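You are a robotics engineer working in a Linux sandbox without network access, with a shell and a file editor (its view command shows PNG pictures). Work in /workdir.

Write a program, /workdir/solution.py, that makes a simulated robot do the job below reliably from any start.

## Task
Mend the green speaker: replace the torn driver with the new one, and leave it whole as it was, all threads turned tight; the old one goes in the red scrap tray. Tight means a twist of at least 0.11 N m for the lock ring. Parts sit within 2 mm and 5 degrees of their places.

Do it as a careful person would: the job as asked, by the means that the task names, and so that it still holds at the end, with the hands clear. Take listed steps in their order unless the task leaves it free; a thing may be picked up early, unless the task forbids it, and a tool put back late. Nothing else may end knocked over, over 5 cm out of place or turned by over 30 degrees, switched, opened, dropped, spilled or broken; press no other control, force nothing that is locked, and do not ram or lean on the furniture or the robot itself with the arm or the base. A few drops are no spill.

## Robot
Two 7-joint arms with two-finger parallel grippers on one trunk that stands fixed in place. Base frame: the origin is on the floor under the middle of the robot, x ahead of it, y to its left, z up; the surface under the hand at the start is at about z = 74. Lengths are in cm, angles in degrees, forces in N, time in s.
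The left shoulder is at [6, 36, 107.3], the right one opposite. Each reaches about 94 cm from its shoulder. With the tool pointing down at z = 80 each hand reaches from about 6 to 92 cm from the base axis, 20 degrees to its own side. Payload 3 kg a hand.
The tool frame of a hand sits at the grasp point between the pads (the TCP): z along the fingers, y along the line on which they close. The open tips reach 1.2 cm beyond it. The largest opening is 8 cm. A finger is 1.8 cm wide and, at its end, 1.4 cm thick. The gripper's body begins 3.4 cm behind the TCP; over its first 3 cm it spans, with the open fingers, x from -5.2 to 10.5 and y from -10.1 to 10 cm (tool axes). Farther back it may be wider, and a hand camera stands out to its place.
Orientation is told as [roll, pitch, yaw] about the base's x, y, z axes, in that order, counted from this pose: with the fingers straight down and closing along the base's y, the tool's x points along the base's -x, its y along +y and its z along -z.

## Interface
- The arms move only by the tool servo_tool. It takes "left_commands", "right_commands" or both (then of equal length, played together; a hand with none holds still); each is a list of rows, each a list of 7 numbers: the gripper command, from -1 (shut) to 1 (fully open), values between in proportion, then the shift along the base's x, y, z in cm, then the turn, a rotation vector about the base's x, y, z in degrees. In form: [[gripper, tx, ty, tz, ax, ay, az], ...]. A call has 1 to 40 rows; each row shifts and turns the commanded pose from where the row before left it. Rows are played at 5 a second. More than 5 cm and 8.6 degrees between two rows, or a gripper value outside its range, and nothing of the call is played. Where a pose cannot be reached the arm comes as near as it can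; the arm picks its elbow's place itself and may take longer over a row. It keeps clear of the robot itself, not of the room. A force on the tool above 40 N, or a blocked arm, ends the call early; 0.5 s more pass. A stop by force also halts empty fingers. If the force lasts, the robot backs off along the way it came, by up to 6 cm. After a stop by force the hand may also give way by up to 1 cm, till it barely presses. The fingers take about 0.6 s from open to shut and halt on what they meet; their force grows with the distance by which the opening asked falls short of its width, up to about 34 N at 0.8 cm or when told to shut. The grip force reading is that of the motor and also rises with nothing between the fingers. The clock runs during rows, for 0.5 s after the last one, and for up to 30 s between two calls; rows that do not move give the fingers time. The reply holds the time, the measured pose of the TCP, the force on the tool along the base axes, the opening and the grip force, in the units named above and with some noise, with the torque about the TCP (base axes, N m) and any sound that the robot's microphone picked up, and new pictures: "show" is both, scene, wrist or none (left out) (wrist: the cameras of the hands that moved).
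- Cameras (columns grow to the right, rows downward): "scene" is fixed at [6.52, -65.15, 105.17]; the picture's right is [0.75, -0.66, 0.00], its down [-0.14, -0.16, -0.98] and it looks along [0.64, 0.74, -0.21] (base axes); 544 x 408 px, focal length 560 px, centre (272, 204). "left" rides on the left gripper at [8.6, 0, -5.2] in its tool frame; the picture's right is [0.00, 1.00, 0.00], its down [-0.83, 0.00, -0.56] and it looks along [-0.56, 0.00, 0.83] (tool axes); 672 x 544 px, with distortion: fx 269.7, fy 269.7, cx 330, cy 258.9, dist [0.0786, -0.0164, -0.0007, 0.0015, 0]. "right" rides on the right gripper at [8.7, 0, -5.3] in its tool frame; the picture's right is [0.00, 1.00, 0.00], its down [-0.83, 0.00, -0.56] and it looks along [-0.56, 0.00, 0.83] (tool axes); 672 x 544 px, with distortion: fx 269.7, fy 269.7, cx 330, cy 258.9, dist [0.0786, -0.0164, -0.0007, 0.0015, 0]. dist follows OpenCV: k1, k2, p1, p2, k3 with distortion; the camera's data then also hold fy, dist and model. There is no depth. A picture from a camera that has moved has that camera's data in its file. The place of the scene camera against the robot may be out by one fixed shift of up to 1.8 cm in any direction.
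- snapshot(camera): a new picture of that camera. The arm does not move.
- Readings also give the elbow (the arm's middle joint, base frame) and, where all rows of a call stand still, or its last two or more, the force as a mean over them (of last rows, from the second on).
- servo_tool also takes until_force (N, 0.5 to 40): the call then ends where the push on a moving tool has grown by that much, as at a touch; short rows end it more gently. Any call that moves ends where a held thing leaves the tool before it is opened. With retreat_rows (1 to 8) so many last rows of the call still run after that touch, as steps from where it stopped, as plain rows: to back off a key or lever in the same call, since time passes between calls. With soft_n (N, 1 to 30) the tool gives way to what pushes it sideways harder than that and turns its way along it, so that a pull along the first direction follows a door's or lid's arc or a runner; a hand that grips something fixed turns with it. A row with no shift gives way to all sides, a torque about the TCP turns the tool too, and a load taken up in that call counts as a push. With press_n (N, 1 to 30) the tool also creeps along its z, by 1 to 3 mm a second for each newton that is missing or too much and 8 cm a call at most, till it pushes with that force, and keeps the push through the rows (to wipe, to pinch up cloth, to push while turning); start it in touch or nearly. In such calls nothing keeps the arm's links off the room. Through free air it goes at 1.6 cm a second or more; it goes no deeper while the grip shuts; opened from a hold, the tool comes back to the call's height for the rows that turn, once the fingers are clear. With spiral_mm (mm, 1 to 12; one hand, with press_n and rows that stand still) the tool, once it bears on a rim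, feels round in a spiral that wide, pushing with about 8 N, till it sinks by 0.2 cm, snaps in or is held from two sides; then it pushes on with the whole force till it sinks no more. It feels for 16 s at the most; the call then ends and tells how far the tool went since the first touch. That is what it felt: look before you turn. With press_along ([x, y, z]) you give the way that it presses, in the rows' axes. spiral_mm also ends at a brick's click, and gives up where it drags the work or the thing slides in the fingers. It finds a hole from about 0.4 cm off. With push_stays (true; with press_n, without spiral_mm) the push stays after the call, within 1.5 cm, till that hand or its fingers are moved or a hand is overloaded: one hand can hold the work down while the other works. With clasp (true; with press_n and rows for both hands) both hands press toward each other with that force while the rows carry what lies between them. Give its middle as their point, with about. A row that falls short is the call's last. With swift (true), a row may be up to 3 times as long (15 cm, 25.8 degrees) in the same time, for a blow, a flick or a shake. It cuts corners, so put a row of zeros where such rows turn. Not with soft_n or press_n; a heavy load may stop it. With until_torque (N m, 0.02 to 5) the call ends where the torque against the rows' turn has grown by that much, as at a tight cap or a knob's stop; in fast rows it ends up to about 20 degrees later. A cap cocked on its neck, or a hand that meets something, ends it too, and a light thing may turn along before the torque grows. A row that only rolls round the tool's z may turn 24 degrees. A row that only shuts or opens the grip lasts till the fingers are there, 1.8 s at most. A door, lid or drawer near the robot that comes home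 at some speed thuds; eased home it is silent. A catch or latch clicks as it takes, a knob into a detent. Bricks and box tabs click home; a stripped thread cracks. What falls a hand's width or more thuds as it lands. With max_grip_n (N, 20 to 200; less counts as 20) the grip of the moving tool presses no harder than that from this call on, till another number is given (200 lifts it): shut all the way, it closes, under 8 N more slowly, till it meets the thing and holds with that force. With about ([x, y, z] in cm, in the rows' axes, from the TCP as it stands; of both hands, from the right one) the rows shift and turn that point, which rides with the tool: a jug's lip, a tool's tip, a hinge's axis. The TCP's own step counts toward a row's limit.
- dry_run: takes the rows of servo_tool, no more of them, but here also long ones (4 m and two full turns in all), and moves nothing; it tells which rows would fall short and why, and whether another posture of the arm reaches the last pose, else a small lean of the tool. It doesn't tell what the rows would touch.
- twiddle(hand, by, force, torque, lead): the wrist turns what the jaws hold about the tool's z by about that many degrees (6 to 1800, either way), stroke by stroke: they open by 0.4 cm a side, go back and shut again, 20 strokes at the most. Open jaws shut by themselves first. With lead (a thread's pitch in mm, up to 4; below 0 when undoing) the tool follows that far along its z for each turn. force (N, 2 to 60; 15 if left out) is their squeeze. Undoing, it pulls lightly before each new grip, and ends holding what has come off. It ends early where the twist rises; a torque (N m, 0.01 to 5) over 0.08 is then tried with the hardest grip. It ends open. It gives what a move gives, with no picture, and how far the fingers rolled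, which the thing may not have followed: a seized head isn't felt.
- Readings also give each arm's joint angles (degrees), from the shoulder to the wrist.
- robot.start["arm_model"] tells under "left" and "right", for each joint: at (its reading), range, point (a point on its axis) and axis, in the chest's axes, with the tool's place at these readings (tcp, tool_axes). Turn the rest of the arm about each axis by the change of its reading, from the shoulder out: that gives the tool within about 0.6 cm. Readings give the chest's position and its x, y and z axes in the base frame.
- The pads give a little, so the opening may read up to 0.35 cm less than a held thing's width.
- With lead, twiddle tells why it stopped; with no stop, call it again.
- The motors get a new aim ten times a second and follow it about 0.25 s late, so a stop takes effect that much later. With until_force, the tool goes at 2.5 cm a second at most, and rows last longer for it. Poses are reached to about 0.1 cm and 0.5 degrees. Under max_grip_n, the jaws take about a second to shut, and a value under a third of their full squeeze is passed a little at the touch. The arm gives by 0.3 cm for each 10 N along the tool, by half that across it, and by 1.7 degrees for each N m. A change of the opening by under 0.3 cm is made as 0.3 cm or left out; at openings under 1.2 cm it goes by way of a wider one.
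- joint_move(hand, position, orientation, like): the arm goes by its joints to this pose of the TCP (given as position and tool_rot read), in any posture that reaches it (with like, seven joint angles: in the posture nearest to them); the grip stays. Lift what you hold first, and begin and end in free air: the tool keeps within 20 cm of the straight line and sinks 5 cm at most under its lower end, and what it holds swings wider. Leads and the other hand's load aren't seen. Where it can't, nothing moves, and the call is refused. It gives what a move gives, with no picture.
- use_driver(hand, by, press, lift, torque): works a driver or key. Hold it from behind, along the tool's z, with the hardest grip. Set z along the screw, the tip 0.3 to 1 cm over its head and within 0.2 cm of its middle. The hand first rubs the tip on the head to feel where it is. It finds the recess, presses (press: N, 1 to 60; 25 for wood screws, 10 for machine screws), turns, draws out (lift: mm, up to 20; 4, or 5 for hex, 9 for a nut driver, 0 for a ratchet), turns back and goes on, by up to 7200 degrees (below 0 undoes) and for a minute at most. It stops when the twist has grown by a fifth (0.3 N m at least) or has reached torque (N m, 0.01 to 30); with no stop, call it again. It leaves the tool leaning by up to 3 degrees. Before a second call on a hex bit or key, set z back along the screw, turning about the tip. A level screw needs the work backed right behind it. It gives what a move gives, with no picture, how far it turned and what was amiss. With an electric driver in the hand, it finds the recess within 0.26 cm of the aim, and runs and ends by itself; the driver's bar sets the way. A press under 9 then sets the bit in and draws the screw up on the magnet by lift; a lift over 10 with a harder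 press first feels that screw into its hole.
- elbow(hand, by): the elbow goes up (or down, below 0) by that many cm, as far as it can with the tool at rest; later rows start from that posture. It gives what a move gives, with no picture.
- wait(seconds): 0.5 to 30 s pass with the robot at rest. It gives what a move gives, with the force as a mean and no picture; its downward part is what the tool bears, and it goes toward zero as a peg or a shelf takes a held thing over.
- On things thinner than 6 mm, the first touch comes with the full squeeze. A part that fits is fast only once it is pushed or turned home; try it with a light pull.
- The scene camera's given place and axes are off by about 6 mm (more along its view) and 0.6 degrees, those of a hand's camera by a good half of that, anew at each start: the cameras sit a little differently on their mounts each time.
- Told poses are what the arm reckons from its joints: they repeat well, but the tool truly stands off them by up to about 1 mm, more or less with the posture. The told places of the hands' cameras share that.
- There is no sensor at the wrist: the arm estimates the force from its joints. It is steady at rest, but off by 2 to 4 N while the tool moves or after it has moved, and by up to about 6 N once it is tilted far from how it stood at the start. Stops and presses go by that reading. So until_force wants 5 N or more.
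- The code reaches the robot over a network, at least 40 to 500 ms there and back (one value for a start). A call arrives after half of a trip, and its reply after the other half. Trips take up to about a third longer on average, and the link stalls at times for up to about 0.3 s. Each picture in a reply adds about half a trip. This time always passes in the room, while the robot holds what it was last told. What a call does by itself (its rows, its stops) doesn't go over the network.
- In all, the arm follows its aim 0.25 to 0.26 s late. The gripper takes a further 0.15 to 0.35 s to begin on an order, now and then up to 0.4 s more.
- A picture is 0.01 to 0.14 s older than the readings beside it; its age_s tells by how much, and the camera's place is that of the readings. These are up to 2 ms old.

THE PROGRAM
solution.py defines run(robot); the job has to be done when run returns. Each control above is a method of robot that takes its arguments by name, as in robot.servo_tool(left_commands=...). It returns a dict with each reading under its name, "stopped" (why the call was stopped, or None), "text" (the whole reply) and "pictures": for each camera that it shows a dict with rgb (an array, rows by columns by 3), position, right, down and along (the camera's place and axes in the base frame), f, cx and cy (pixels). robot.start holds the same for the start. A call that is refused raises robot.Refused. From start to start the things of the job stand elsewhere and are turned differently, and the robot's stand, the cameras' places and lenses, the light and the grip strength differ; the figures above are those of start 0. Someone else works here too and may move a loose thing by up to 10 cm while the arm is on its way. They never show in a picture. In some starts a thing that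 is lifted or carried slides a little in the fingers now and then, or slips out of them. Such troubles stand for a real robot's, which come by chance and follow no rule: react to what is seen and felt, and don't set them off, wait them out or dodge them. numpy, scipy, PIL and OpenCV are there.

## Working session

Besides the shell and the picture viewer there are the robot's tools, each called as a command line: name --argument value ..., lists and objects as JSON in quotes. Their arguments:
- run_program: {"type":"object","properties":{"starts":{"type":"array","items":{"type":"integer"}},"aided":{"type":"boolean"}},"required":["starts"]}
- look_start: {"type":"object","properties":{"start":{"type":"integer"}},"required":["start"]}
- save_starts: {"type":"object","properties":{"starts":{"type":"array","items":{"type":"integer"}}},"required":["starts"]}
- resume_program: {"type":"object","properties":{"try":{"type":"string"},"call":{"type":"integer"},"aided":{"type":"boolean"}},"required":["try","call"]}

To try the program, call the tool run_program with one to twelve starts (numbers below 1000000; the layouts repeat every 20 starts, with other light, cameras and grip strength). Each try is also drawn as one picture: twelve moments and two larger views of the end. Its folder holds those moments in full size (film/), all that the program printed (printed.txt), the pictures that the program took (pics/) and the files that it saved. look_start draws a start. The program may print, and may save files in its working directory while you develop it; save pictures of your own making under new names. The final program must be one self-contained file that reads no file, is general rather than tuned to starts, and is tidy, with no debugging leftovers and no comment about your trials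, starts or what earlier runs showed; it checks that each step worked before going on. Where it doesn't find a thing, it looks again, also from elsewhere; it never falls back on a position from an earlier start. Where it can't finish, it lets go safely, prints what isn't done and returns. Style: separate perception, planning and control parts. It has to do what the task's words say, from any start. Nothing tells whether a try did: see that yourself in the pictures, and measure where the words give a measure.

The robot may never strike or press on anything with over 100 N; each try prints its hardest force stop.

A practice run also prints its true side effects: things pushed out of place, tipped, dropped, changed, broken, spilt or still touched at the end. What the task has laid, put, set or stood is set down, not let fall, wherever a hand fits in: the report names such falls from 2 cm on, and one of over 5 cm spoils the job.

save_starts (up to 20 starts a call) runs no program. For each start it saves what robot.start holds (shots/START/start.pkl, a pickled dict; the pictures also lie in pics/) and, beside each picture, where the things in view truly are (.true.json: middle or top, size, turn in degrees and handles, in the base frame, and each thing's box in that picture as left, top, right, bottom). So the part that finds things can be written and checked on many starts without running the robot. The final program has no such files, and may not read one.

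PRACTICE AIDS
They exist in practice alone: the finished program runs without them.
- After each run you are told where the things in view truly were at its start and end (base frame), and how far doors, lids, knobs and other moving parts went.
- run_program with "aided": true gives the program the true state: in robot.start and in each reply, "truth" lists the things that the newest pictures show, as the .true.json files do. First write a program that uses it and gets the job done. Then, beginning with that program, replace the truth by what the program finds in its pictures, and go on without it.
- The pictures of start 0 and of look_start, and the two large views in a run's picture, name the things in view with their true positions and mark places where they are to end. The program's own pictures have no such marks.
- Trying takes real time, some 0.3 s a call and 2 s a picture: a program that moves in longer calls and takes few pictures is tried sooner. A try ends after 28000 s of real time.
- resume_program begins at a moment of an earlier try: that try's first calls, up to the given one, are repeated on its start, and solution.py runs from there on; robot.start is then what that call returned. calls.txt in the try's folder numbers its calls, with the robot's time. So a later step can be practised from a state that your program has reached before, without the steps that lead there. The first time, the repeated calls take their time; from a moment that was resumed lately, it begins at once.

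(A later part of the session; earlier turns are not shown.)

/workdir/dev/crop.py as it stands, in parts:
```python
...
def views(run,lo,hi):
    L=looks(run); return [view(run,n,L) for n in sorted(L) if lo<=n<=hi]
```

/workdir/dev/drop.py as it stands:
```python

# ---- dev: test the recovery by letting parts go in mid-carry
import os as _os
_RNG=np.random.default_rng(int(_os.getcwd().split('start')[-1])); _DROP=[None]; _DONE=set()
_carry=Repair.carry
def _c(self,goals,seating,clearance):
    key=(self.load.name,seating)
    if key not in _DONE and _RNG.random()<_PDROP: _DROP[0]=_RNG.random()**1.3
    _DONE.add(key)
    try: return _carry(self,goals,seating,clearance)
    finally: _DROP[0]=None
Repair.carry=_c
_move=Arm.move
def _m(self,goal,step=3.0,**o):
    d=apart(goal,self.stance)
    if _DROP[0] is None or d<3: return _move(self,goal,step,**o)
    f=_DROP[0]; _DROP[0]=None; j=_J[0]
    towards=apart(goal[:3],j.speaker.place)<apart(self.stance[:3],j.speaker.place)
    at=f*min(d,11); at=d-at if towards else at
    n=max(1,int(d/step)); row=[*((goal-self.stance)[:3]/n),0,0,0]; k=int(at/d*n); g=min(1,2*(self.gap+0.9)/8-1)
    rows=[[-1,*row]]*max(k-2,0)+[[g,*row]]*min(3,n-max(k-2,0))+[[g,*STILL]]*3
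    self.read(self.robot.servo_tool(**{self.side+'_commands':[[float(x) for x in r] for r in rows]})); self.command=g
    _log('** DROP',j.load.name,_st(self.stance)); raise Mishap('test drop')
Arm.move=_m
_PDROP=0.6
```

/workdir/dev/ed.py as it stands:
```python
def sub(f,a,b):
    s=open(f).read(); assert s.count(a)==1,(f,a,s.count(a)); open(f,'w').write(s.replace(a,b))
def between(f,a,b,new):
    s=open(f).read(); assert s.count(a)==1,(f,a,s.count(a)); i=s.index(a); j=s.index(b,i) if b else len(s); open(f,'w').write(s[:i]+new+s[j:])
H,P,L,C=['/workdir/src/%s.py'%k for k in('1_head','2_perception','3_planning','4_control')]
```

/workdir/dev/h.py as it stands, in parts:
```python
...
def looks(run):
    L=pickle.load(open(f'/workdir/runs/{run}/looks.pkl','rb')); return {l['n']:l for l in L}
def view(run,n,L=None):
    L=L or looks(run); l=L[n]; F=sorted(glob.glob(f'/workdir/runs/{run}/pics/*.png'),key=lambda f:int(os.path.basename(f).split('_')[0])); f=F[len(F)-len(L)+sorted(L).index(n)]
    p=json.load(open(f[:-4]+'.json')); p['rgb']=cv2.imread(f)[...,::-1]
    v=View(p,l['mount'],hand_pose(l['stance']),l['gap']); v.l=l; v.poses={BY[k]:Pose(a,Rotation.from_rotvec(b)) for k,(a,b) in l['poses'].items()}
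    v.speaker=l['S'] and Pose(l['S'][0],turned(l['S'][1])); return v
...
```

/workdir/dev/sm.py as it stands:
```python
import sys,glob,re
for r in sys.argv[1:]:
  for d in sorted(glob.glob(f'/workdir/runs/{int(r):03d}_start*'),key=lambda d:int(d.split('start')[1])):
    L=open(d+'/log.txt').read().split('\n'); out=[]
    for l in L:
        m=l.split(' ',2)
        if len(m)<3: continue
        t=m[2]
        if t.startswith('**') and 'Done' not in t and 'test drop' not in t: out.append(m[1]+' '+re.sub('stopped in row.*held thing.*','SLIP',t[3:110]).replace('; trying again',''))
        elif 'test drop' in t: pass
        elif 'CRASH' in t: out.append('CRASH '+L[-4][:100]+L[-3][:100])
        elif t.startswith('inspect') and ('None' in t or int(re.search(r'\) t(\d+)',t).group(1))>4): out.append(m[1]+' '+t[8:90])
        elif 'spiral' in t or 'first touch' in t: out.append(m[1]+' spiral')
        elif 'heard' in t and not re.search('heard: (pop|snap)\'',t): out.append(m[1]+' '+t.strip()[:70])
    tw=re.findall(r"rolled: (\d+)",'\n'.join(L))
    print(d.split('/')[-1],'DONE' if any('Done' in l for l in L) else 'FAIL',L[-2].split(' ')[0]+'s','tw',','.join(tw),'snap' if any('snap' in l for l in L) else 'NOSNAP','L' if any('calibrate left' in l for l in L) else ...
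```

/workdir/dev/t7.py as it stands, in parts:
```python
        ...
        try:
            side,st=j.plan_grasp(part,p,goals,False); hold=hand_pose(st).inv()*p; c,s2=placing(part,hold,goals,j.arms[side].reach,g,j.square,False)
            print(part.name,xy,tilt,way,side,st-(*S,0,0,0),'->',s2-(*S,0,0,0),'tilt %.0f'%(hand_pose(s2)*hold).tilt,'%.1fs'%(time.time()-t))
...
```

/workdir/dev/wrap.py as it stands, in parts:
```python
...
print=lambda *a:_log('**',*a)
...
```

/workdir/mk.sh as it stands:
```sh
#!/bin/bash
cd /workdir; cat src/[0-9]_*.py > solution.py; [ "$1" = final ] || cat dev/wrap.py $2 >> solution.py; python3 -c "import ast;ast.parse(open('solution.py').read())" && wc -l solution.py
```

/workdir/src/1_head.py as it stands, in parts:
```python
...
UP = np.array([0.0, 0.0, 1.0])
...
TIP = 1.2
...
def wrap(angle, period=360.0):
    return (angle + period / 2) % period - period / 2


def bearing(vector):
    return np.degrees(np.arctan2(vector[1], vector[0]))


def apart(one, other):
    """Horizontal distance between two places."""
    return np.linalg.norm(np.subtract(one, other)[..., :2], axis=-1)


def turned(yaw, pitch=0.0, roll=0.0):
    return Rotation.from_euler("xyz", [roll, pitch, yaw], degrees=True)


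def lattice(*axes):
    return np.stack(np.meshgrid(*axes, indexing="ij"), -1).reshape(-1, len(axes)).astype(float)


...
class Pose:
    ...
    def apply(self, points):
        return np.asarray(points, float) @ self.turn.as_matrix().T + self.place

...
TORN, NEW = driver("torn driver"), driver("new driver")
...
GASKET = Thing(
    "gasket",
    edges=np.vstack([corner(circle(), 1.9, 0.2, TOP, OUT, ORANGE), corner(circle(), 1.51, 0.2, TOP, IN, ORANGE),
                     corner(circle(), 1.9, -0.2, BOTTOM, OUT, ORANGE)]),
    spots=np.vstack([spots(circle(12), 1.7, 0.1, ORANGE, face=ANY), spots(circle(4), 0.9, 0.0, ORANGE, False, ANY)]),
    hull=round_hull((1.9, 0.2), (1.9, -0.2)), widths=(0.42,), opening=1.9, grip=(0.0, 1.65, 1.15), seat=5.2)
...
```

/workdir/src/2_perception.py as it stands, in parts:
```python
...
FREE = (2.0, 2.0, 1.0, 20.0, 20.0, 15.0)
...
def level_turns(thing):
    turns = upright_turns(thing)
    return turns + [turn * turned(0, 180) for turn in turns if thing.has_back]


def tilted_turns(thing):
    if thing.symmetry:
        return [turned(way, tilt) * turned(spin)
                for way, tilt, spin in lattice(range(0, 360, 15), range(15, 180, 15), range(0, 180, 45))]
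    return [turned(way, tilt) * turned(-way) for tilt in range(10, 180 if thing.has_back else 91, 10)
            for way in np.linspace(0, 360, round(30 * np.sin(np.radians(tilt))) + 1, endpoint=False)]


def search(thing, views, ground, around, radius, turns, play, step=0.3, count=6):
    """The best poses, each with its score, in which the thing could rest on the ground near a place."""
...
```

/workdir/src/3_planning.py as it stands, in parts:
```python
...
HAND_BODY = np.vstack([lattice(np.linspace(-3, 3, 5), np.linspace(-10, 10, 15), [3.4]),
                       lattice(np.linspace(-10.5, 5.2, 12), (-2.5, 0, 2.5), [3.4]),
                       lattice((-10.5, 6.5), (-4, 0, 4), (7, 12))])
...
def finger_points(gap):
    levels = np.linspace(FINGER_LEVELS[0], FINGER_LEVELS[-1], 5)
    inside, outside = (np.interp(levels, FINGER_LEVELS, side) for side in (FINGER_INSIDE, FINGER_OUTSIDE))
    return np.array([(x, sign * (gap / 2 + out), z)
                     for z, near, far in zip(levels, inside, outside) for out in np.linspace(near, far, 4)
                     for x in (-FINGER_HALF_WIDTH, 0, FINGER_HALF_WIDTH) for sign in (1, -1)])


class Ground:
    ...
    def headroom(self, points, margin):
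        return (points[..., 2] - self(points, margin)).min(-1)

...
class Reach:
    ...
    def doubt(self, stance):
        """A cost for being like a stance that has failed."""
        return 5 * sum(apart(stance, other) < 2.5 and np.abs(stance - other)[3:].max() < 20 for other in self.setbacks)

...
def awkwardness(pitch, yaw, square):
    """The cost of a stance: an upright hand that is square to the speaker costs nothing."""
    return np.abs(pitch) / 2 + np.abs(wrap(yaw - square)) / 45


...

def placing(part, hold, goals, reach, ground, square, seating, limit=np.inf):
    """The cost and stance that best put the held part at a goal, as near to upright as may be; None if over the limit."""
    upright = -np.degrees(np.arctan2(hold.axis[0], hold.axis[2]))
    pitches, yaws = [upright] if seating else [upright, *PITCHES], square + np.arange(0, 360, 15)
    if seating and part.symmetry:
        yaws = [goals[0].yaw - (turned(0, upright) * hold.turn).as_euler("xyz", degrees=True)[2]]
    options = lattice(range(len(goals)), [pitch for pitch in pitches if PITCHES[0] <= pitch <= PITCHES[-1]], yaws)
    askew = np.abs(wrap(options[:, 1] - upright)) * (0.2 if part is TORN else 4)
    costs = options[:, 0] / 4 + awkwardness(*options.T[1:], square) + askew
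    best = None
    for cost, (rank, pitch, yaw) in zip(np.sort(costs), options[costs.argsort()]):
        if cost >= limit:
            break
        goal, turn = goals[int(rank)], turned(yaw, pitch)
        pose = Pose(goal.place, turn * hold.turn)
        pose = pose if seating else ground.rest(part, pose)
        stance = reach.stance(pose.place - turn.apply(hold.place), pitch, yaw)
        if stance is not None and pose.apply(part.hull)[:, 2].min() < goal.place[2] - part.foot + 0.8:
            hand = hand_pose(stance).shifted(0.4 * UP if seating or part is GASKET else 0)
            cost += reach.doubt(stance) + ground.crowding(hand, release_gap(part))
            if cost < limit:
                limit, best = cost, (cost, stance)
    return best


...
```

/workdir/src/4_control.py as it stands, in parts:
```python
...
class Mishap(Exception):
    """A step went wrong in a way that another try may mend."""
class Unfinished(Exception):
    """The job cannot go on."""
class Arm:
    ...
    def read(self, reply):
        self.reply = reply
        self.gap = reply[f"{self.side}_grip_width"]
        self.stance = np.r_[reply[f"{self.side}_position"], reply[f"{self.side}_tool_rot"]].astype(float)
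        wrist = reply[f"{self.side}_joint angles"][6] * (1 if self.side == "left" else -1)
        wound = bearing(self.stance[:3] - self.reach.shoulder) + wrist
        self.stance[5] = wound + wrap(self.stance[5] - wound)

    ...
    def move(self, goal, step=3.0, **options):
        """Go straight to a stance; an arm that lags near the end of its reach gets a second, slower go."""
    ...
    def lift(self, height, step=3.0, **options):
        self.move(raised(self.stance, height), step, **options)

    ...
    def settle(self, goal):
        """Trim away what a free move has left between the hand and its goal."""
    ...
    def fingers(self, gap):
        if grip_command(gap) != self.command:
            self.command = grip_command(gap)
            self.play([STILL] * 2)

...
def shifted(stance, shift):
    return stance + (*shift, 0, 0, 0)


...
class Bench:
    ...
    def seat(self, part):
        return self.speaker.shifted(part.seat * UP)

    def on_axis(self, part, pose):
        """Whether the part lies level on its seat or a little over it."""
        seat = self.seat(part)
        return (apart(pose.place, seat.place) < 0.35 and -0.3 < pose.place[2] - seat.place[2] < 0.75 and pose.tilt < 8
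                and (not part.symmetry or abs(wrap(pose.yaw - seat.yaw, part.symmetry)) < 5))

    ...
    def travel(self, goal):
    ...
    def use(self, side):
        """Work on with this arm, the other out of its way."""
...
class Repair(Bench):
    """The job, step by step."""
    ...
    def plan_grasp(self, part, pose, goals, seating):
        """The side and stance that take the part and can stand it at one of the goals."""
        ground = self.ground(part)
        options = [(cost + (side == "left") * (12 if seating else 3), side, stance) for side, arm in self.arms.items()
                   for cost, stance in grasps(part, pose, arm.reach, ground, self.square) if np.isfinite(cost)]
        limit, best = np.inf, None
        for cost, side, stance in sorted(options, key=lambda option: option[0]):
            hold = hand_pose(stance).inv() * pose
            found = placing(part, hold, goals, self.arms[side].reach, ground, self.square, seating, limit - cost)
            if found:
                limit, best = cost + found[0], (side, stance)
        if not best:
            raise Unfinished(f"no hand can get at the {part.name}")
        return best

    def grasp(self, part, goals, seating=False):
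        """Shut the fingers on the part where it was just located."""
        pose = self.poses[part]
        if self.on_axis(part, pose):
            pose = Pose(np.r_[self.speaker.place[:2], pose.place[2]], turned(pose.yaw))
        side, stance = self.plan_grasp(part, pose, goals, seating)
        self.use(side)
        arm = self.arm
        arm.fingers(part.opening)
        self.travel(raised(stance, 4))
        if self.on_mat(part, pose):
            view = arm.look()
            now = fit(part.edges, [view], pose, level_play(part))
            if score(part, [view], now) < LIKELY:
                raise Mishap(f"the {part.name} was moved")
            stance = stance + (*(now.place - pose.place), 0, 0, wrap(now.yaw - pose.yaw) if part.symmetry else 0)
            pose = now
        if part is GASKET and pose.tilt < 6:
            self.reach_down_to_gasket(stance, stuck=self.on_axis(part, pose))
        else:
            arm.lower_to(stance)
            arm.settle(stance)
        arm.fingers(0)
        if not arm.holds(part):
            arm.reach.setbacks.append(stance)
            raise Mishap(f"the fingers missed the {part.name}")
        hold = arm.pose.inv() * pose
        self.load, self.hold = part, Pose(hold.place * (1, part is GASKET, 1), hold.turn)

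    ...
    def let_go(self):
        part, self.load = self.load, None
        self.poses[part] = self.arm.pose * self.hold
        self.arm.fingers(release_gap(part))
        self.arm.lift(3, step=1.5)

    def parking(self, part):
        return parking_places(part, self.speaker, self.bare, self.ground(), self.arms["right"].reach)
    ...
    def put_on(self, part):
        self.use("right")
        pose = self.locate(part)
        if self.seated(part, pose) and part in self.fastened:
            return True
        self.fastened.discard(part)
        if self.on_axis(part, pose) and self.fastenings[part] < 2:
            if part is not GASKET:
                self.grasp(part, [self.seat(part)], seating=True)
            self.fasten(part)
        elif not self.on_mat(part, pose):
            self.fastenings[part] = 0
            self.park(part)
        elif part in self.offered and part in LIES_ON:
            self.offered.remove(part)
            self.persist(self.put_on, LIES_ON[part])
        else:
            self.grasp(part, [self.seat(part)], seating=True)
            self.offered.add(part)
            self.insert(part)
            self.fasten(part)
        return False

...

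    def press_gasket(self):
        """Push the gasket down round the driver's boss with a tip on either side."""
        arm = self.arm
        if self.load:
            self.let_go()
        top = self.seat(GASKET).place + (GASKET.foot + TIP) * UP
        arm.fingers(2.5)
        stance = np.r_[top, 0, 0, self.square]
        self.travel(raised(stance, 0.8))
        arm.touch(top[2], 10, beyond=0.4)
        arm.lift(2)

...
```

```bash
cd /workdir; sed -n '/#19[0-9] /,/#265 /p' runs/046_start214/log.txt | cut -c1-120 | head -50; grep -h -B2 -A2 "passed its limit" runs/046_start214/log.txt | cut -c1-200; for s in 215 216; do grep -A7 "rolled: 894" runs/046_start$s/log.txt | cut -c1-140; done; grep -B5 -A16 "came up" runs/046_start217/log.txt | cut -c1-110
```

```text
407 #192   load (-0.09,0.11,6.63) t1 y0 hold (-0.14,-1.50,-0.94) s0.91
415 #198   touch +0.26 F(1,1,-1) 
415 #198   inserted (0.10,1.40,6.49)(0,0,0)
418 #200   let go (0.16,1.44,6.48)(0,0,0)
425 #204   touch +0.28 F(-0,-0,1) 
433 #210 inspect gasket (0.29,-0.18,5.36) t5 y-6 s0.97
444 #214   touch +0.29 F(1,-2,2) 
451 #220 inspect gasket (0.29,-0.19,5.35) t5 y-6 s0.99
472 #233   touch -0.00 F(0,0,1) 
474 #234   grasp gasket right (-0.04,1.68,6.50)(0,-0,-0) gap 0.42 hold (0.04,-1.68,-1.15)
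477 #236   load (-0.13,0.13,6.72) t1 y-6 hold (-0.15,-1.51,-1.12) s0.90
479 #237    ~ servo_t ['stopped in row 5 (right hand): the held thing left the tool; the commanded pose is now the measu
479 #237 ** gasket: stopped in row 5 (right hand): the held thing left the tool; the commanded pose is now the measured 
486 #242 inspect gasket (-9.59,3.46,0.20) t0 y-0 s0.87
495 #248 inspect new driver (0.00,0.06,4.72) t1 y-0 s0.87
500 #251 inspect gasket (-9.62,3.47,0.20) t0 y-1 s0.92
512 #259   touch -0.12 F(-0,1,0) 
515 #261   grasp gasket right (-9.61,5.14,1.33)(0,-0,-0) gap 0.42 hold (-0.02,-1.68,-1.13)
520 #264   load (-0.15,0.13,6.44) t1 y-3 hold (-0.17,-1.52,-1.04) s0.98
528 #270   touch +0.13 F(1,-1,0) 
528 #270   inserted (0.09,1.55,6.47)(-0,0,0)
531 #272   let go (0.10,1.54,6.51)(-0,0,0)
538 #276   touch +0.09 F(-0,0,7) NONE
546 #282 inspect gasket (0.06,-0.03,5.26) t0 y2 s1.00
549 #284 inspect lock ring (-7.89,-13.00,0.80) t0 y3 s0.99
558 #289   grasp lock ring right (-7.89,-12.99,1.76)(-0,0,0) gap 4.53 hold (-0.00,0.00,-0.96)
564 #293   load (0.07,0.06,6.73) t0 y5 hold (0.02,0.06,-1.02) s0.97
568 #295   touch -0.11 F(0,-0,1) 
568 #295   inserted (-0.04,-0.02,6.31)(-0,0,0)
646 #296    ~ twiddle ['fingers rolled: 836.0', 'strokes: 7', 'stopped: the twist at the wrist rose to the torque asked 
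646 #296   twiddle (-0.05,-0.00,5.61)(0,0,113) gap 6.93
648 #298   let go (-0.08,0.05,5.63)(0,0,113)
661 #305 inspect lock ring (-0.01,0.00,4.85) t0 y-2 s0.71
666 #308 inspect grille (-9.96,-1.94,1.15) t0 y-0 s1.00
677 #316   grasp grille right (-9.96,-1.92,1.62)(-0,-0,-0) gap 6.6 hold (0.01,0.00,-0.47)
682 #319   load (-0.08,-0.01,7.73) t0 y-0 hold (-0.07,0.06,-0.47) s0.87
694 #325   touch +0.01 F(-1,0,2) 
694 #325   inserted (0.07,-0.01,5.52)(-0,-0,-0)
700 #327    ~ servo_t ['heard: snap', 'stopped in row 10 (right hand): the force on the tool passed its limit at 43 N (t
703 #329   let go (0.09,-0.01,5.35)(-0,-0,0)
709 #334 inspect grille (-0.00,0.01,4.93) t1 y-0 s1.00
709 #334 ** Done: the speaker is whole with its new driver, and the torn one is in the scrap tray.
717 #336 cpu 24
694 #325   touch +0.01 F(-1,0,2) 
694 #325   inserted (0.07,-0.01,5.52)(-0,-0,-0)
700 #327    ~ servo_t ['heard: snap', 'stopped in row 10 (right hand): the force on the tool passed its limit at 43 N (the readings are from after the stop); the commanded pose is now the m'] (-8,-3,6
703 #329   let go (0.09,-0.01,5.35)(-0,-0,0)
709 #334 inspect grille (-0.00,0.01,4.93) t1 y-0 s1.00
513 #214    ~ twiddle ['fingers rolled: 894.0', 'strokes: 8'] (-1,-2,1)
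513 #214   twiddle (-0.05,0.03,5.75)(0,1,61) gap 6.91
527 #215    ~ twiddle ['fingers rolled: 0.0', 'strokes: 2', 'stopped: the twist at the wrist rose to the torque asked for'] (-0,-1,-0)
527 #215   twiddle (-0.08,-0.01,5.76)(0,1,62) gap 6.72
530 #217   let go (-0.11,-0.00,5.80)(0,1,62)
538 #222 inspect lock ring (0.02,0.02,4.81) t0 y0 s0.72
542 #224 inspect grille (-9.96,-0.03,1.15) t0 y-0 s1.00
557 #233   grasp grille right (-9.93,0.03,1.63)(0,-0,-0) gap 6.59 hold (-0.01,-0.00,-0.48)
562 #225    ~ twiddle ['fingers rolled: 894.0', 'strokes: 8'] (2,2,1)
562 #225   twiddle (-0.04,0.02,5.89)(0,1,64) gap 6.85
576 #226    ~ twiddle ['fingers rolled: 1.0', 'strokes: 2', 'stopped: the twist at the wrist rose to the torque asked for'] (2,4,-0)
576 #226   twiddle (-0.07,-0.02,5.90)(0,1,61) gap 6.72
579 #228   let go (-0.06,-0.01,5.86)(0,1,61)
587 #233 inspect lock ring (-0.01,0.00,4.85) t0 y0 s0.70
594 #237 inspect grille (-10.01,-0.02,1.15) t0 y0 s1.00
605 #243   grasp grille right (-10.07,-0.09,1.67)(0,-0,-0) gap 6.6 hold (0.06,0.00,-0.52)
196 #85   touch +0.09 F(0,0,-0) 
197 #86   grasp gasket right (0.01,1.69,6.46)(-0,0,-0) gap 0.4 hold (-0.01,-1.69,-1.25)
201 #88   load (0.05,-0.08,6.56) t3 y1 hold (0.07,-1.72,-1.16) s0.95
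206 #90   touch +0.01 F(-0,0,0) 
209 #92   let go (-0.03,1.74,6.44)(0,-0,0)
209 #92 ** gasket: the driver came up with it; trying again
219 #99 inspect gasket (0.01,-0.01,5.25) t2 y0 s0.97
234 #107   touch +0.04 F(-0,1,-0) 
236 #108   grasp gasket right (-0.04,1.69,6.44)(-0,0,0) gap 0.46 hold (0.03,-1.69,-1.19)
240 #110   load (-0.06,0.00,6.72) t3 y0 hold (-0.05,-1.63,-1.04) s0.91
252 #116   let go (0.08,-14.33,1.54)(-0,-0,0)
256 #120 inspect gasket (0.07,-16.10,0.20) t0 y-2 s0.93
263 #125 inspect torn driver (0.04,0.00,4.73) t2 y0 s0.98
291 #139 calibrate left (69.37,-3.00,74.17) y-0.0 mount (-0.08,0.05,-0.05,-0.10,0.05,-0.00)
306 #148   grasp torn driver left (-0.00,-0.02,5.72)(0,-0,0) gap 3.66 hold (-0.00,0.00,-0.98)
318 #154   touch +0.07 F(2,-0,0) 
320 #156   let go (8.06,17.17,3.50)(-0,0,-0)
324 #160 inspect torn driver (8.10,17.17,2.48) t0 y0 s0.78
341 #169 inspect scrap tray (7.85,16.94,1.64) t0 y-0 s0.90
357 #175 inspect new driver (-11.03,-4.43,2.13) t0 y-0 s0.83
367 #182   grasp new driver right (-11.00,-4.47,3.06)(-0,0,0) gap 3.66 hold (-0.03,0.00,-0.93)
371 #185   load (0.01,-0.11,7.50) t0 y-0 hold (0.02,-0.09,-0.93) s0.81
```

```bash
cd /workdir; grep -c "" runs/046_start223/log.txt;  awk '{print $1,$2,$3,$4,$5}' runs/046_start223/log.txt | tr '\n' ';'; echo; grep -h "inspect lock ring (-\?0\.[01]" runs/04[2346]*/log.txt | awk '{print $6}' | tr -d '()' | awk -F, '{printf "%s ",$3}'
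```

```text
79
36 #19 calibrate right (69.62,-7.95,78.97);44 #24 inspect grille (-0.00,-0.04,4.95);64 #34 grasp grille right;68 #35 ~ servo_t ['heard:;79 #40 touch -0.02 F(-1,1,1);82 #42 let go (-9.93,-0.08,1.67)(0,0,-0);85 #45 inspect grille (-9.94,-0.02,1.15);92 #49 inspect lock ring;112 #59 grasp lock ring;166 #60 ~ twiddle ['fingers;166 #60 twiddle (-0.09,-0.05,6.85)(0,0,240) gap;188 #68 touch +0.02 F(0,1,-1);192 #70 let go (-8.96,-10.99,1.85)(-0,0,-0);195 #73 inspect lock ring;203 #78 inspect gasket (-0.00,-0.04,5.24);223 #88 touch +0.13 F(0,2,0);225 #89 grasp gasket right;228 #91 load (-0.03,0.01,6.66) t4;242 #97 let go (-9.05,10.56,1.68)(0,0,-0);245 #100 inspect gasket (-8.97,9.06,0.20);253 #105 inspect torn driver;284 #119 calibrate left (69.49,-8.12,74.11);298 #125 grasp torn driver;312 #131 touch -0.13 F(-0,0,2);315 #133 let go (8.16,17.31,3.48)(0,0,0);318 #136 inspect torn driver;336 #144 inspect scrap tray;352 #149 inspect new driver;362 #154 grasp new driver;367 #157 load (0.06,0.02,7.57) t1;376 #159 touch -0.07 F(-2,0,1);376 #159 inserted (-0.05,-0.02,5.76)(-0,-0,-0) ;379 #161 let go (-0.05,-0.01,5.77)(-0,-0,-0);389 #168 inspect new driver;395 #171 inspect gasket (-9.01,9.03,0.20);410 #180 touch -0.08 F(-2,3,-0);414 #182 grasp gasket right;420 #186 load (-0.04,0.06,6.47) t1;430 #192 touch +0.19 F(-2,-0,0);430 #192 inserted (0.13,1.51,6.58)(-0,0,0) ;433 #194 let go (0.08,1.52,6.61)(-0,0,0);443 #199 touch +0.32 F(-0,2,-0);454 #206 inspect gasket (0.15,-0.11,5.41);468 #212 touch +0.34 F(-1,3,-1);479 #219 inspect gasket (0.18,-0.13,5.38);494 #225 touch +0.00 F(-1,0,1);495 #226 grasp gasket right;499 #228 load (-0.01,0.04,6.63) t3;513 #234 let go (-9.00,10.65,1.69)(0,-1,0);516 #237 inspect gasket (-8.91,9.07,0.20);526 #243 inspect new driver;532 #246 inspect gasket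 (-8.90,9.06,0.20);548 #255 touch -0.07 F(1,-0,-1);551 #257 grasp gasket right;556 #260 load (-0.12,0.06,6.57) t1;561 #262 touch +0.16 F(-1,-0,-0);561 #262 inserted (0.10,1.65,6.53)(0,0,-0) ;564 #264 let go (0.08,1.64,6.48)(0,0,-0);572 #268 touch +0.18 F(-1,0,-1);581 #274 inspect gasket (0.11,0.05,5.31);586 #276 inspect lock ring;595 #281 grasp lock ring;602 #285 load (0.02,-0.01,6.74) t1;607 #287 touch -0.11 F(0,1,-2);607 #287 inserted (-0.01,-0.08,6.27)(0,-0,0) ;681 #288 ~ twiddle ['fingers;681 #288 twiddle (-0.12,-0.13,5.94)(-1,0,59) gap;684 #290 let go (-0.08,-0.14,5.95)(-1,0,59);694 #296 inspect lock ring;699 #299 inspect grille (-9.93,-0.01,1.15);708 #303 grasp grille right;712 #306 load (-0.10,0.02,7.71) t1;723 #310 touch +0.02 F(-3,1,1);723 #310 inserted (0.04,-0.07,5.53)(0,-0,-0) ;727 #311 ~ servo_t ['heard:;731 #313 let go (0.07,-0.03,5.50)(0,-0,-0);739 #319 inspect grille (0.02,-0.02,4.97);739 #319 ** Done: the;747 #321 cpu 16 ;
4.90 4.81 4.83 4.91 4.86 4.86 4.87 4.84 4.85 4.91 4.82 4.92 4.85 4.92 4.85 4.89 4.83 4.89 4.85 4.91 4.86 4.82 4.83 4.87 4.89 4.84 4.90 4.85 4.86 4.82 4.88 4.86 4.92 4.84 4.91 4.85 4.89 4.81 4.92 4.85 4.89 4.85 4.89 4.81 4.88 4.83 4.91 4.85 4.90 4.85 4.90 4.86 4.91 4.86 
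```

```bash
cd /workdir; cp -r src src_046; cat > dev/x1.py <<'EOF'
exec(open('/workdir/dev/ed.py').read())
sub(L,"def placing(part,",'''def shoves(part, pose, reach, ground, speaker):
    """Strokes (cost, first stance, last stance) in which the shut fingers push a hemmed-in part out onto the mat."""
    hull = pose.apply(part.hull)
    hand = np.vstack([finger_points(0.0), HAND_BODY - 0.5 * UP])
    for way in speaker.yaw + np.arange(0, 360, 30):
        ahead, aside = turned(way).apply(np.eye(3)[:2])
        slid = hull + np.linspace(0, 5, 11)[:, None, None] * ahead
        if (ground(slid) > np.maximum(hull[:, 2], ground(hull)) + 0.3).any():
            continue
        astray = abs(apart(pose.place + 5 * ahead, speaker.place) - 11)
        for yaw, offset in lattice(way + np.arange(0, 360, 90), np.linspace(-2.1, 2.1, 13)):
            path = pose.place + offset * aside + np.outer(np.linspace(-part.radius - 2, 2, 13), ahead)
            path += (0.15 - ground.headroom(path[:, None] + turned(yaw).apply(hand), 0.2).min()) * UP
            bite = hull[np.abs((hull - path[0]) @ aside) < 0.8, 2].max(initial=0) - (path[0, 2] - TIP)
            first, last = (reach.stance(place, 0, yaw) for place in path[[0, -1]])
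            if bite > 0.25 and first is not None and last is not None and abs(first[5] - last[5]) < 1:
                cost = astray + awkwardness(0, yaw, speaker.yaw) / 3 + abs(offset) - 2 * min(bite, 1.5)
                yield cost + reach.doubt(first), first, last


def placing(part,''')
sub(C,'''        """The side and stance that take the part and can stand it at one of the goals."""''','''        """The side and stance that take the part and can stand it at one of the goals, or None."""''')
sub(C,'''        if not best:
            raise Unfinished(f"no hand can get at the {part.name}")
        return best
''','''        return best

    def shove(self, part):
        """Push a part that cannot be gripped where it lies a few centimetres on."""
        pose, ground = self.poses[part], self.ground(part)
        options = [(cost + 3 * (side == "left"), side, first, last) for side, arm in self.arms.items()
                   for cost, first, last in shoves(part, pose, arm.reach, ground, self.speaker)]
        if not options or self.on_axis(part, pose):
            raise Unfinished(f"no hand can get at the {part.name}")
        _, side, first, last = min(options, key=lambda option: option[0])
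        self.use(side)
        self.arm.reach.setbacks.append(first)
        self.arm.fingers(0)
        self.travel(first)
        self.arm.move(last, 0.3, until_force=12)
        self.poses[part] = pose.shifted((last - first)[:3] / 2)
''')
sub(C,'''        side, stance = self.plan_grasp(part, pose, goals, seating)
''','''        plan = self.plan_grasp(part, pose, goals, seating)
        if not plan:
            self.shove(part)
            raise Mishap(f"the {part.name} had to be pushed free")
        side, stance = plan
''')
between(C,"    def press_gasket(self):","        top = self.seat(GASKET)",'''    def centre_gasket(self):
        """Gasket and flange are equally wide, so the fingers line them up by shutting round both."""
        arm = self.arm
        across = bearing(self.poses[GASKET].place - self.speaker.place) + 90
        stance = np.r_[self.seat(NEW).place + TIP * UP, 0, 0, 45 + wrap(across - 45, 180)]
        arm.fingers(NEW.opening)
        self.travel(stance)
        arm.settle(stance)
        arm.fingers(0)
        arm.fingers(NEW.opening)
        arm.lift(3, step=1.5)

    def press_gasket(self):
        """Push the gasket down round the driver's boss with a tip on either side."""
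        arm = self.arm
        if self.load:
            self.let_go()
        else:
            self.centre_gasket()
''')
sub(C,"self.fastenings[part] < 2:","self.fastenings[part] < 3:")
sub('dev/t7.py',"side,st=j.plan_grasp(part,p,goals,False);","side,st=j.plan_grasp(part,p,goals,False) or (_ for _ in ()).throw(Unfinished(str(sorted([(round(c,1),a-(*S,0,0,0),b-(*S,0,0,0)) for c,a,b in shoves(part,p,j.arms['right'].reach,g,j.speaker)],key=lambda o:o[0])[:1])));")
EOF
python3 dev/x1.py; cat > dev/x1.py <<'EOF'
exec(open('/workdir/dev/t7.py').read().split('if __name__')[0])
for run,n,part in (('045_start102',157,GASKET),('045_start109',168,GASKET),('041_start102',171,GASKET),('035_start12',146,NEW)):
    V=views(run,n-40,n)[-3:] if 0 else [view(run,k) for k in sorted(looks(run)) if k<=n][-3:]
    j=Repair(Rb); v=V[0]; j.speaker=v.speaker; j.poses=dict(v.poses); g=j.ground(part); S=j.speaker.place
    p=search(part,V,g,v.poses[part].place,7,level_turns(part)+tilted_turns(part),FREE)[0][1]; t=time.time()
    print(run,p.place-S,round(p.tilt))
    for side in ('right','left'):
        o=sorted(shoves(part,p,j.arms[side].reach,g,j.speaker),key=lambda o:o[0]); print('  ',side,len(o),[(round(c,1),a-(*S,0,0,0),b[:2]-S[:2]) for c,a,b in o[:1]],'%.1fs'%(time.time()-t))
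EOF
python3 dev/x1.py
```

```text
045_start102 [ 0.34 -7.48  0.97] 25
   right 0 [] 0.0s
   left 0 [] 0.0s
045_start109 [-3.26  1.31  2.84] 76
   right 6 [(np.float64(3.1), array([-4.33, -2.59,  2.47,  0.  ,  0.  , -0.33]), array([-4.3 ,  3.31]))] 0.0s
   left 6 [(np.float64(3.1), array([-4.33, -2.59,  2.47,  0.  ,  0.  , -0.33]), array([-4.3 ,  3.31]))] 0.1s
041_start102 [-3.34  1.43  2.82] 73
   right 12 [(np.float64(1.5), array([-4.03, -2.47,  2.47,  0.  ,  0.  ,  0.07]), array([-4.04,  3.43]))] 0.0s
   left 12 [(np.float64(1.5), array([-4.03, -2.47,  2.47,  0.  ,  0.  ,  0.07]), array([-4.04,  3.43]))] 0.1s
035_start12 [ 7.25 -2.86  0.39] 179
   right 12 [(np.float64(-0.7), array([5.49, 1.04, 2.35, 0.  , 0.  , 0.15]), array([ 5.5 , -4.86]))] 0.1s
   left 0 [] 0.1s
```

```bash
cd /workdir; cat > dev/x1.py <<'EOF'
exec(open('/workdir/dev/ed.py').read())
sub(C,"        self.poses[part] = pose.shifted((last - first)[:3] / 2)\n","        self.arm.lift(3, step=1.5)\n        self.poses[part] = pose.shifted((last - first)[:3] / 2)\n")
EOF
python3 dev/x1.py; ./mk.sh dev dev/drop.py
```

```text
1505 solution.py
```

run_program --starts '[105,106,109,110]' --aided true

```text
start 105: the program ran to its end; ended at 533 s after 263 calls; force stops 0; side effects: mend gasket on the floor; picture: runs/047_start105/film.png
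truly, at the start (base frame, cm): new driver middle [61.1, -24.0, 75.3], turned 161.0 degrees; green grille middle [59.5, -8.0, 79.0], turned -90.0 degrees; scrap top [67.5, 9.0, 74.4], turned -90.0 degrees; red plug middle [58.0, 15.6, 74.5], turned 180.0 degrees; red scrap tray middle [67.5, 9.0, 75.5], turned -90.0 degrees; red plug middle [54.0, 16.0, 74.5], turned 180.0 degrees; red plug middle [50.0, 15.2, 74.5], turned 180.0 degrees; red audio lead middle [58.0, 31.0, 74.2]; red audio lead middle [54.0, 31.4, 74.2]; red audio lead middle [50.0, 30.6, 74.2]; leaflet middle [93.9, -0.3, 87.3], turned -99.0 degrees; red plug middle [58.0, 46.4, 74.5], turned 0.0 degrees
truly, at the end (base frame, cm): new driver middle [59.5, -8.0, 77.9], turned 161.0 degrees; lock ring middle [50.5, -19.0, 74.8], turned 90.0 degrees; green grille middle [49.5, -7.9, 75.1], turned -90.0 degrees; torn driver middle [68.1, 9.3, 75.9], turned 120.0 degrees; scrap top [67.8, 9.2, 74.4], turned -89.0 degrees; slim white plug middle [48.0, 52.0, 74.4], turned 180.0 degrees; red plug middle [50.0, 46.0, 74.5], turned 0.0 degrees; slim white plug middle [52.0, 51.4, 74.4], turned 180.0 degrees; red plug middle [54.0, 46.8, 74.5], turned 0.0 degrees; slim white plug middle [56.0, 51.8, 74.4], turned 180.0 degrees; red plug middle [58.0, 46.4, 74.5], turned 0.0 degrees; red audio lead middle [50.0, 30.6, 74.2]; red audio lead middle [54.0, 31.4, 74.2]; red audio lead middle [58.0, 31.0, 74.2]

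start 106: the program ran to its end; ended at 928 s after 356 calls; force stops 0; side effects: none; picture: runs/047_start106/film.png
truly, at the start (base frame, cm): new driver middle [63.4, -9.2, 75.3], turned 41.0 degrees; green grille middle [59.5, 7.0, 79.0], turned -90.0 degrees; scrap top [67.5, 24.0, 74.4], turned -90.0 degrees; red plug middle [58.0, 30.6, 74.5], turned -180.0 degrees; red plug middle [54.0, 31.0, 74.5], turned -180.0 degrees; red scrap tray middle [67.5, 24.0, 75.5], turned -90.0 degrees; red plug middle [50.0, 30.2, 74.5], turned -180.0 degrees; red audio lead middle [58.0, 46.0, 74.2]; red audio lead middle [54.0, 46.4, 74.2]; red audio lead middle [50.0, 45.6, 74.2]; leaflet middle [90.8, 16.7, 87.3], turned -82.0 degrees; red plug middle [58.0, 61.4, 74.5], turned 0.0 degrees; red plug middle [54.0, 61.8, 74.5], turned 0.0 degrees; red plug middle [50.0, 61.0, 74.5], turned 0.0 degrees; slim white plug middle [56.0, 66.8, 74.4], turned -180.0 degrees; slim white plug middle [52.0, 66.4, 74.4], turned -180.0 degrees
truly, at the end (base frame, cm): new driver middle [63.4, -9.2, 75.3], turned 41.0 degrees; orange gasket middle [59.5, 7.0, 79.2], turned -90.0 degrees; lock ring middle [54.7, -9.1, 76.3], turned 120.0 degrees; green grille middle [49.5, 7.1, 75.1], turned -90.0 degrees; torn driver middle [59.5, 7.0, 77.9], turned -90.0 degrees; scrap top [67.5, 24.0, 74.4], turned -90.0 degrees; red audio lead middle [50.0, 45.6, 74.2]; red audio lead middle [54.0, 46.4, 74.2]; red plug middle [50.0, 61.0, 74.5], turned 0.0 degrees; red audio lead middle [58.0, 46.0, 74.2]; red plug middle [54.0, 61.8, 74.5], turned 0.0 degrees; red plug middle [50.0, 30.2, 74.5], turned -180.0 degrees; slim white plug middle [48.0, 67.0, 74.4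], turned -180.0 degrees; slim white plug middle [52.0, 66.4, 74.4], turned -180.0 degrees; red plug middle [54.0, 31.0, 74.5], turned -180.0 degrees; red plug middle [58.0, 61.4, 74.5], turned 0.0 degrees

start 109: the program ran to its end; ended at 1525 s after 741 calls; force stops 8, the hardest at 58 N; side effects: none; picture: runs/047_start109/film.png
truly, at the start (base frame, cm): new driver middle [61.1, -18.8, 75.3], turned 45.0 degrees; green grille middle [64.5, -8.0, 79.0], turned -90.0 degrees; scrap top [72.5, 9.0, 74.4], turned -90.0 degrees; red plug middle [59.0, 16.0, 74.5], turned 180.0 degrees; red plug middle [63.0, 15.6, 74.5], turned 180.0 degrees; red plug middle [55.0, 15.2, 74.5], turned 180.0 degrees; red scrap tray middle [72.5, 9.0, 75.5], turned -90.0 degrees; red audio lead middle [63.0, 31.0, 74.2]; red audio lead middle [55.0, 30.6, 74.2]; red audio lead middle [59.0, 31.4, 74.2]
truly, at the end (base frame, cm): green grille middle [64.5, -8.0, 79.0], turned 90.0 degrees; torn driver middle [73.8, 8.8, 75.9], turned 68.0 degrees; scrap top [73.6, 9.3, 74.4], turned -89.0 degrees; red audio lead middle [63.0, 31.0, 74.2]

start 110: the program ran to its end; ended at 1325 s after 567 calls; force stops 0; side effects: mend ring on the floor; picture: runs/047_start110/film.png
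truly, at the start (base frame, cm): new driver middle [55.8, -16.4, 75.3], turned 63.0 degrees; green grille middle [64.5, -3.0, 79.0], turned -90.0 degrees; scrap top [72.5, 14.0, 74.4], turned -90.0 degrees; red plug middle [55.0, 20.2, 74.5], turned 180.0 degrees; red plug middle [59.0, 21.0, 74.5], turned 180.0 degrees; red plug middle [63.0, 20.6, 74.5], turned 180.0 degrees; red audio lead middle [55.0, 35.6, 74.2]; red audio lead middle [59.0, 36.4, 74.2]; red audio lead middle [63.0, 36.0, 74.2]; red scrap tray middle [72.5, 14.0, 75.5], turned -90.0 degrees
truly, at the end (base frame, cm): new driver middle [64.5, -3.0, 77.9], turned 63.0 degrees; orange gasket middle [64.6, -3.0, 79.2], turned -73.0 degrees; lock ring middle [100.4, 108.3, 2.3], turned 57.0 degrees; green grille middle [54.1, -3.6, 75.1], turned -90.0 degrees; torn driver middle [72.5, 14.1, 75.7], turned -88.0 degrees; scrap top [72.5, 14.0, 74.4], turned -90.0 degrees; red audio lead middle [55.0, 35.6, 74.2]; red audio lead middle [59.0, 36.4, 74.2]; slim white plug middle [61.0, 56.8, 74.4], turned 180.0 degrees; red audio lead middle [63.0, 36.0, 74.2]
```

```bash
cd /workdir; python3 dev/sm.py 47 | sed 's/ | true [^;]*//g'
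```

```text
047_start105 FAIL 533s tw  snap  #77 DROP gasket (-4.59,6.08,7.84)(-0,0,-0); #129 DROP torn driver (2.74,5.69,8.54)(-0,0,-0); #140 torn driver None; #152 torn driver (-4.00,21.62,1.85) t67 y-22 s0.56; #182 torn driver (9.48,17.31,2.23) t65 y10 s0.38; #190 scrap tray None; #235 ~ servo_t ['heard: thud'] (-2,0,-0); #235 DROP gasket (-2.95,4.60,7.64)(0,0,0); #236 ~ servo_t ['heard: thud, thud'] (-2,0,-0); #248 gasket None; #260 Stopped: the gasket is not to be found. Not done: put the gasket back, screw the lock ring tight, snap the 
047_start106 FAIL 928s tw  snap  #60 DROP lock ring (-6.25,-7.35,8.24)(0,0,0); #72 lock ring (-10.36,-6.92,0.83) t179 y168 s0.88; #88 lock ring: SLIP; #105 lock ring (-9.77,-6.85,0.82) t179 y60 s0.98; #135 lock ring (-4.85,-16.11,2.35) t90 y-60 s0.80; #146 lock ring: the arm fell short of its goal; #161 lock ring (-4.82,-16.13,2.32) t90 y-59 s0.73; #172 lock ring: the arm fell short of its goal; #187 lock ring (-4.85,-16.09,2.30) t90 y-60 s0.72; #197 lock ring: the arm fell short of its goal; #211 lock ring (-4.82,-16.12,2.31) t90 y-59 s0.72; #222 lock ring: the arm fell short of its goal; #236 lock ring (-4.84,-16.11,2.30) t90 y-59 s0.81; #247 lock ring: the arm fell short of its goal; #261 lock ring (-4.84,-16.10,2.30) t90 y-59 s0.73; #272 lock ring: the arm fell short of its goal; #288 lock ring (-4.84,-16.13,2.31) t90 y-59 s0.73; #298 lock ring: the arm fell short of its goal; #312 lock ring (-4.85,-16.09,2.32) t90 y-59 s0.74; #322 lock ring: the arm fell short of its goal; #338 lock ring (-4.86,-16.11,2.35) t90 y-61 s0.75; #348 lock ring: the arm fell short of its goal; #350 Stopped: 12 tries with the lock ring have failed. Not done: take off the lock ring, take off the gasket, pu
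047_start109 DONE 1525s tw 852 snap L #33 DROP grille (-8.02,0.04,8.24)(0,0,-0); #47 grille (-11.84,-0.04,1.12) t179 y9 s0.94; #75 grille (-9.15,12.31,2.77) t90 y73 s1.00; #155 DROP gasket (-4.47,6.12,7.76)(-0,-0,-0); #166 gasket (-3.80,2.07,2.86) t90 y90 s0.82; #175 gasket: the fingers missed the gasket; #187 gasket (-4.19,1.74,2.74) t64 y-4 s0.91; #233 DROP torn driver (2.78,5.62,8.47)(0,0,-1); #244 torn driver None; #255 torn driver (-7.78,7.46,2.14) t65 y-2 s0.60; #285 torn driver (9.52,16.90,2.44) t65 y21 s0.42; #306 DROP new driver (-1.27,-4.30,8.53)(0,0,-0); #324 new driver: stopped in row 4 (right hand): the force on the tool passed its limit at 58 N (the readings are; #348 new driver: stopped in row 4 (right hand): the force on the tool passed its limit at 57 N (the readings are; #370 new driver: stopped in row 4 (right hand): the force on the tool passed its limit at 56 N (the readings are; #394 new driver: stopped in row 4 (right hand): the force on the tool passed its limit at 48 N (the readings are; #406 new driver None; #419 new driver (-1.94,-20.51,0.41) t179 y175 s0.71; #453 new driver (-0.56,-13.17,1.82) t66 y9 s0.52; #475 new driver: stopped in row 3 (left hand): the force on the tool changed by as much as was asked; the comman; #498 new driver (-0.17,15.30,1.83) t65 y16 s0.32; #591 DROP lock ring (-2.23,0.37,8.13)(0,0,-1); #602 lock ring None; #615 lock ring (-11.88,0.90,0.75) t180 y18 s0.95; #645 lock ring (-1.96,-14.60,2.22) t90 y59 s0.91; #708 DROP grille (-4.40,-4.39,8.15)(0,0,14)
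047_start110 FAIL 1324s tw  snap L #33 grille: SLIP; #59 DROP lock ring (-5.60,6.04,8.23)(0,0,0); #71 lock ring (-7.60,3.39,2.34) t138 y-60 s0.57; #83 lock ring: SLIP; #94 lock ring (-4.63,-12.33,0.82) t180 y-11 s0.93; #124 lock ring (0.79,-15.46,2.29) t90 y45 s0.82; #171 DROP gasket (-0.46,-4.40,7.63)(-0,-0,0); #183 gasket (-0.34,-1.25,5.06) t35 y-6 s1.00; #265 DROP new driver (-3.43,-5.13,8.56)(0,0,-0); #299 DROP gasket (0.10,-0.62,7.32)(-0,0,-30); #310 gasket (2.82,-8.39,0.79) t19 y5 s0.78; #351 gasket: SLIP; #376 gasket: SLIP; #430 ~ servo_t ['heard: thud'] (3,0,-0); #430 DROP lock ring (-0.02,-0.02,8.19)(0,0,-0); #441 lock ring None; #455 lock ring None; #469 lock ring (-16.16,-16.88,-1.17) t120 y-170 s0.41; #477 lock ring: the lock ring had to be pushed free; #490 lock ring None; #502 lock ring None; #513 lock ring None; #524 lock ring None; #534 lock ring None; #542 lock ring None; #554 lock ring None; #563 lock ring None; #563 Stopped: the lock ring is not to be found. Not done: screw the lock ring tight, snap the grille on.
```

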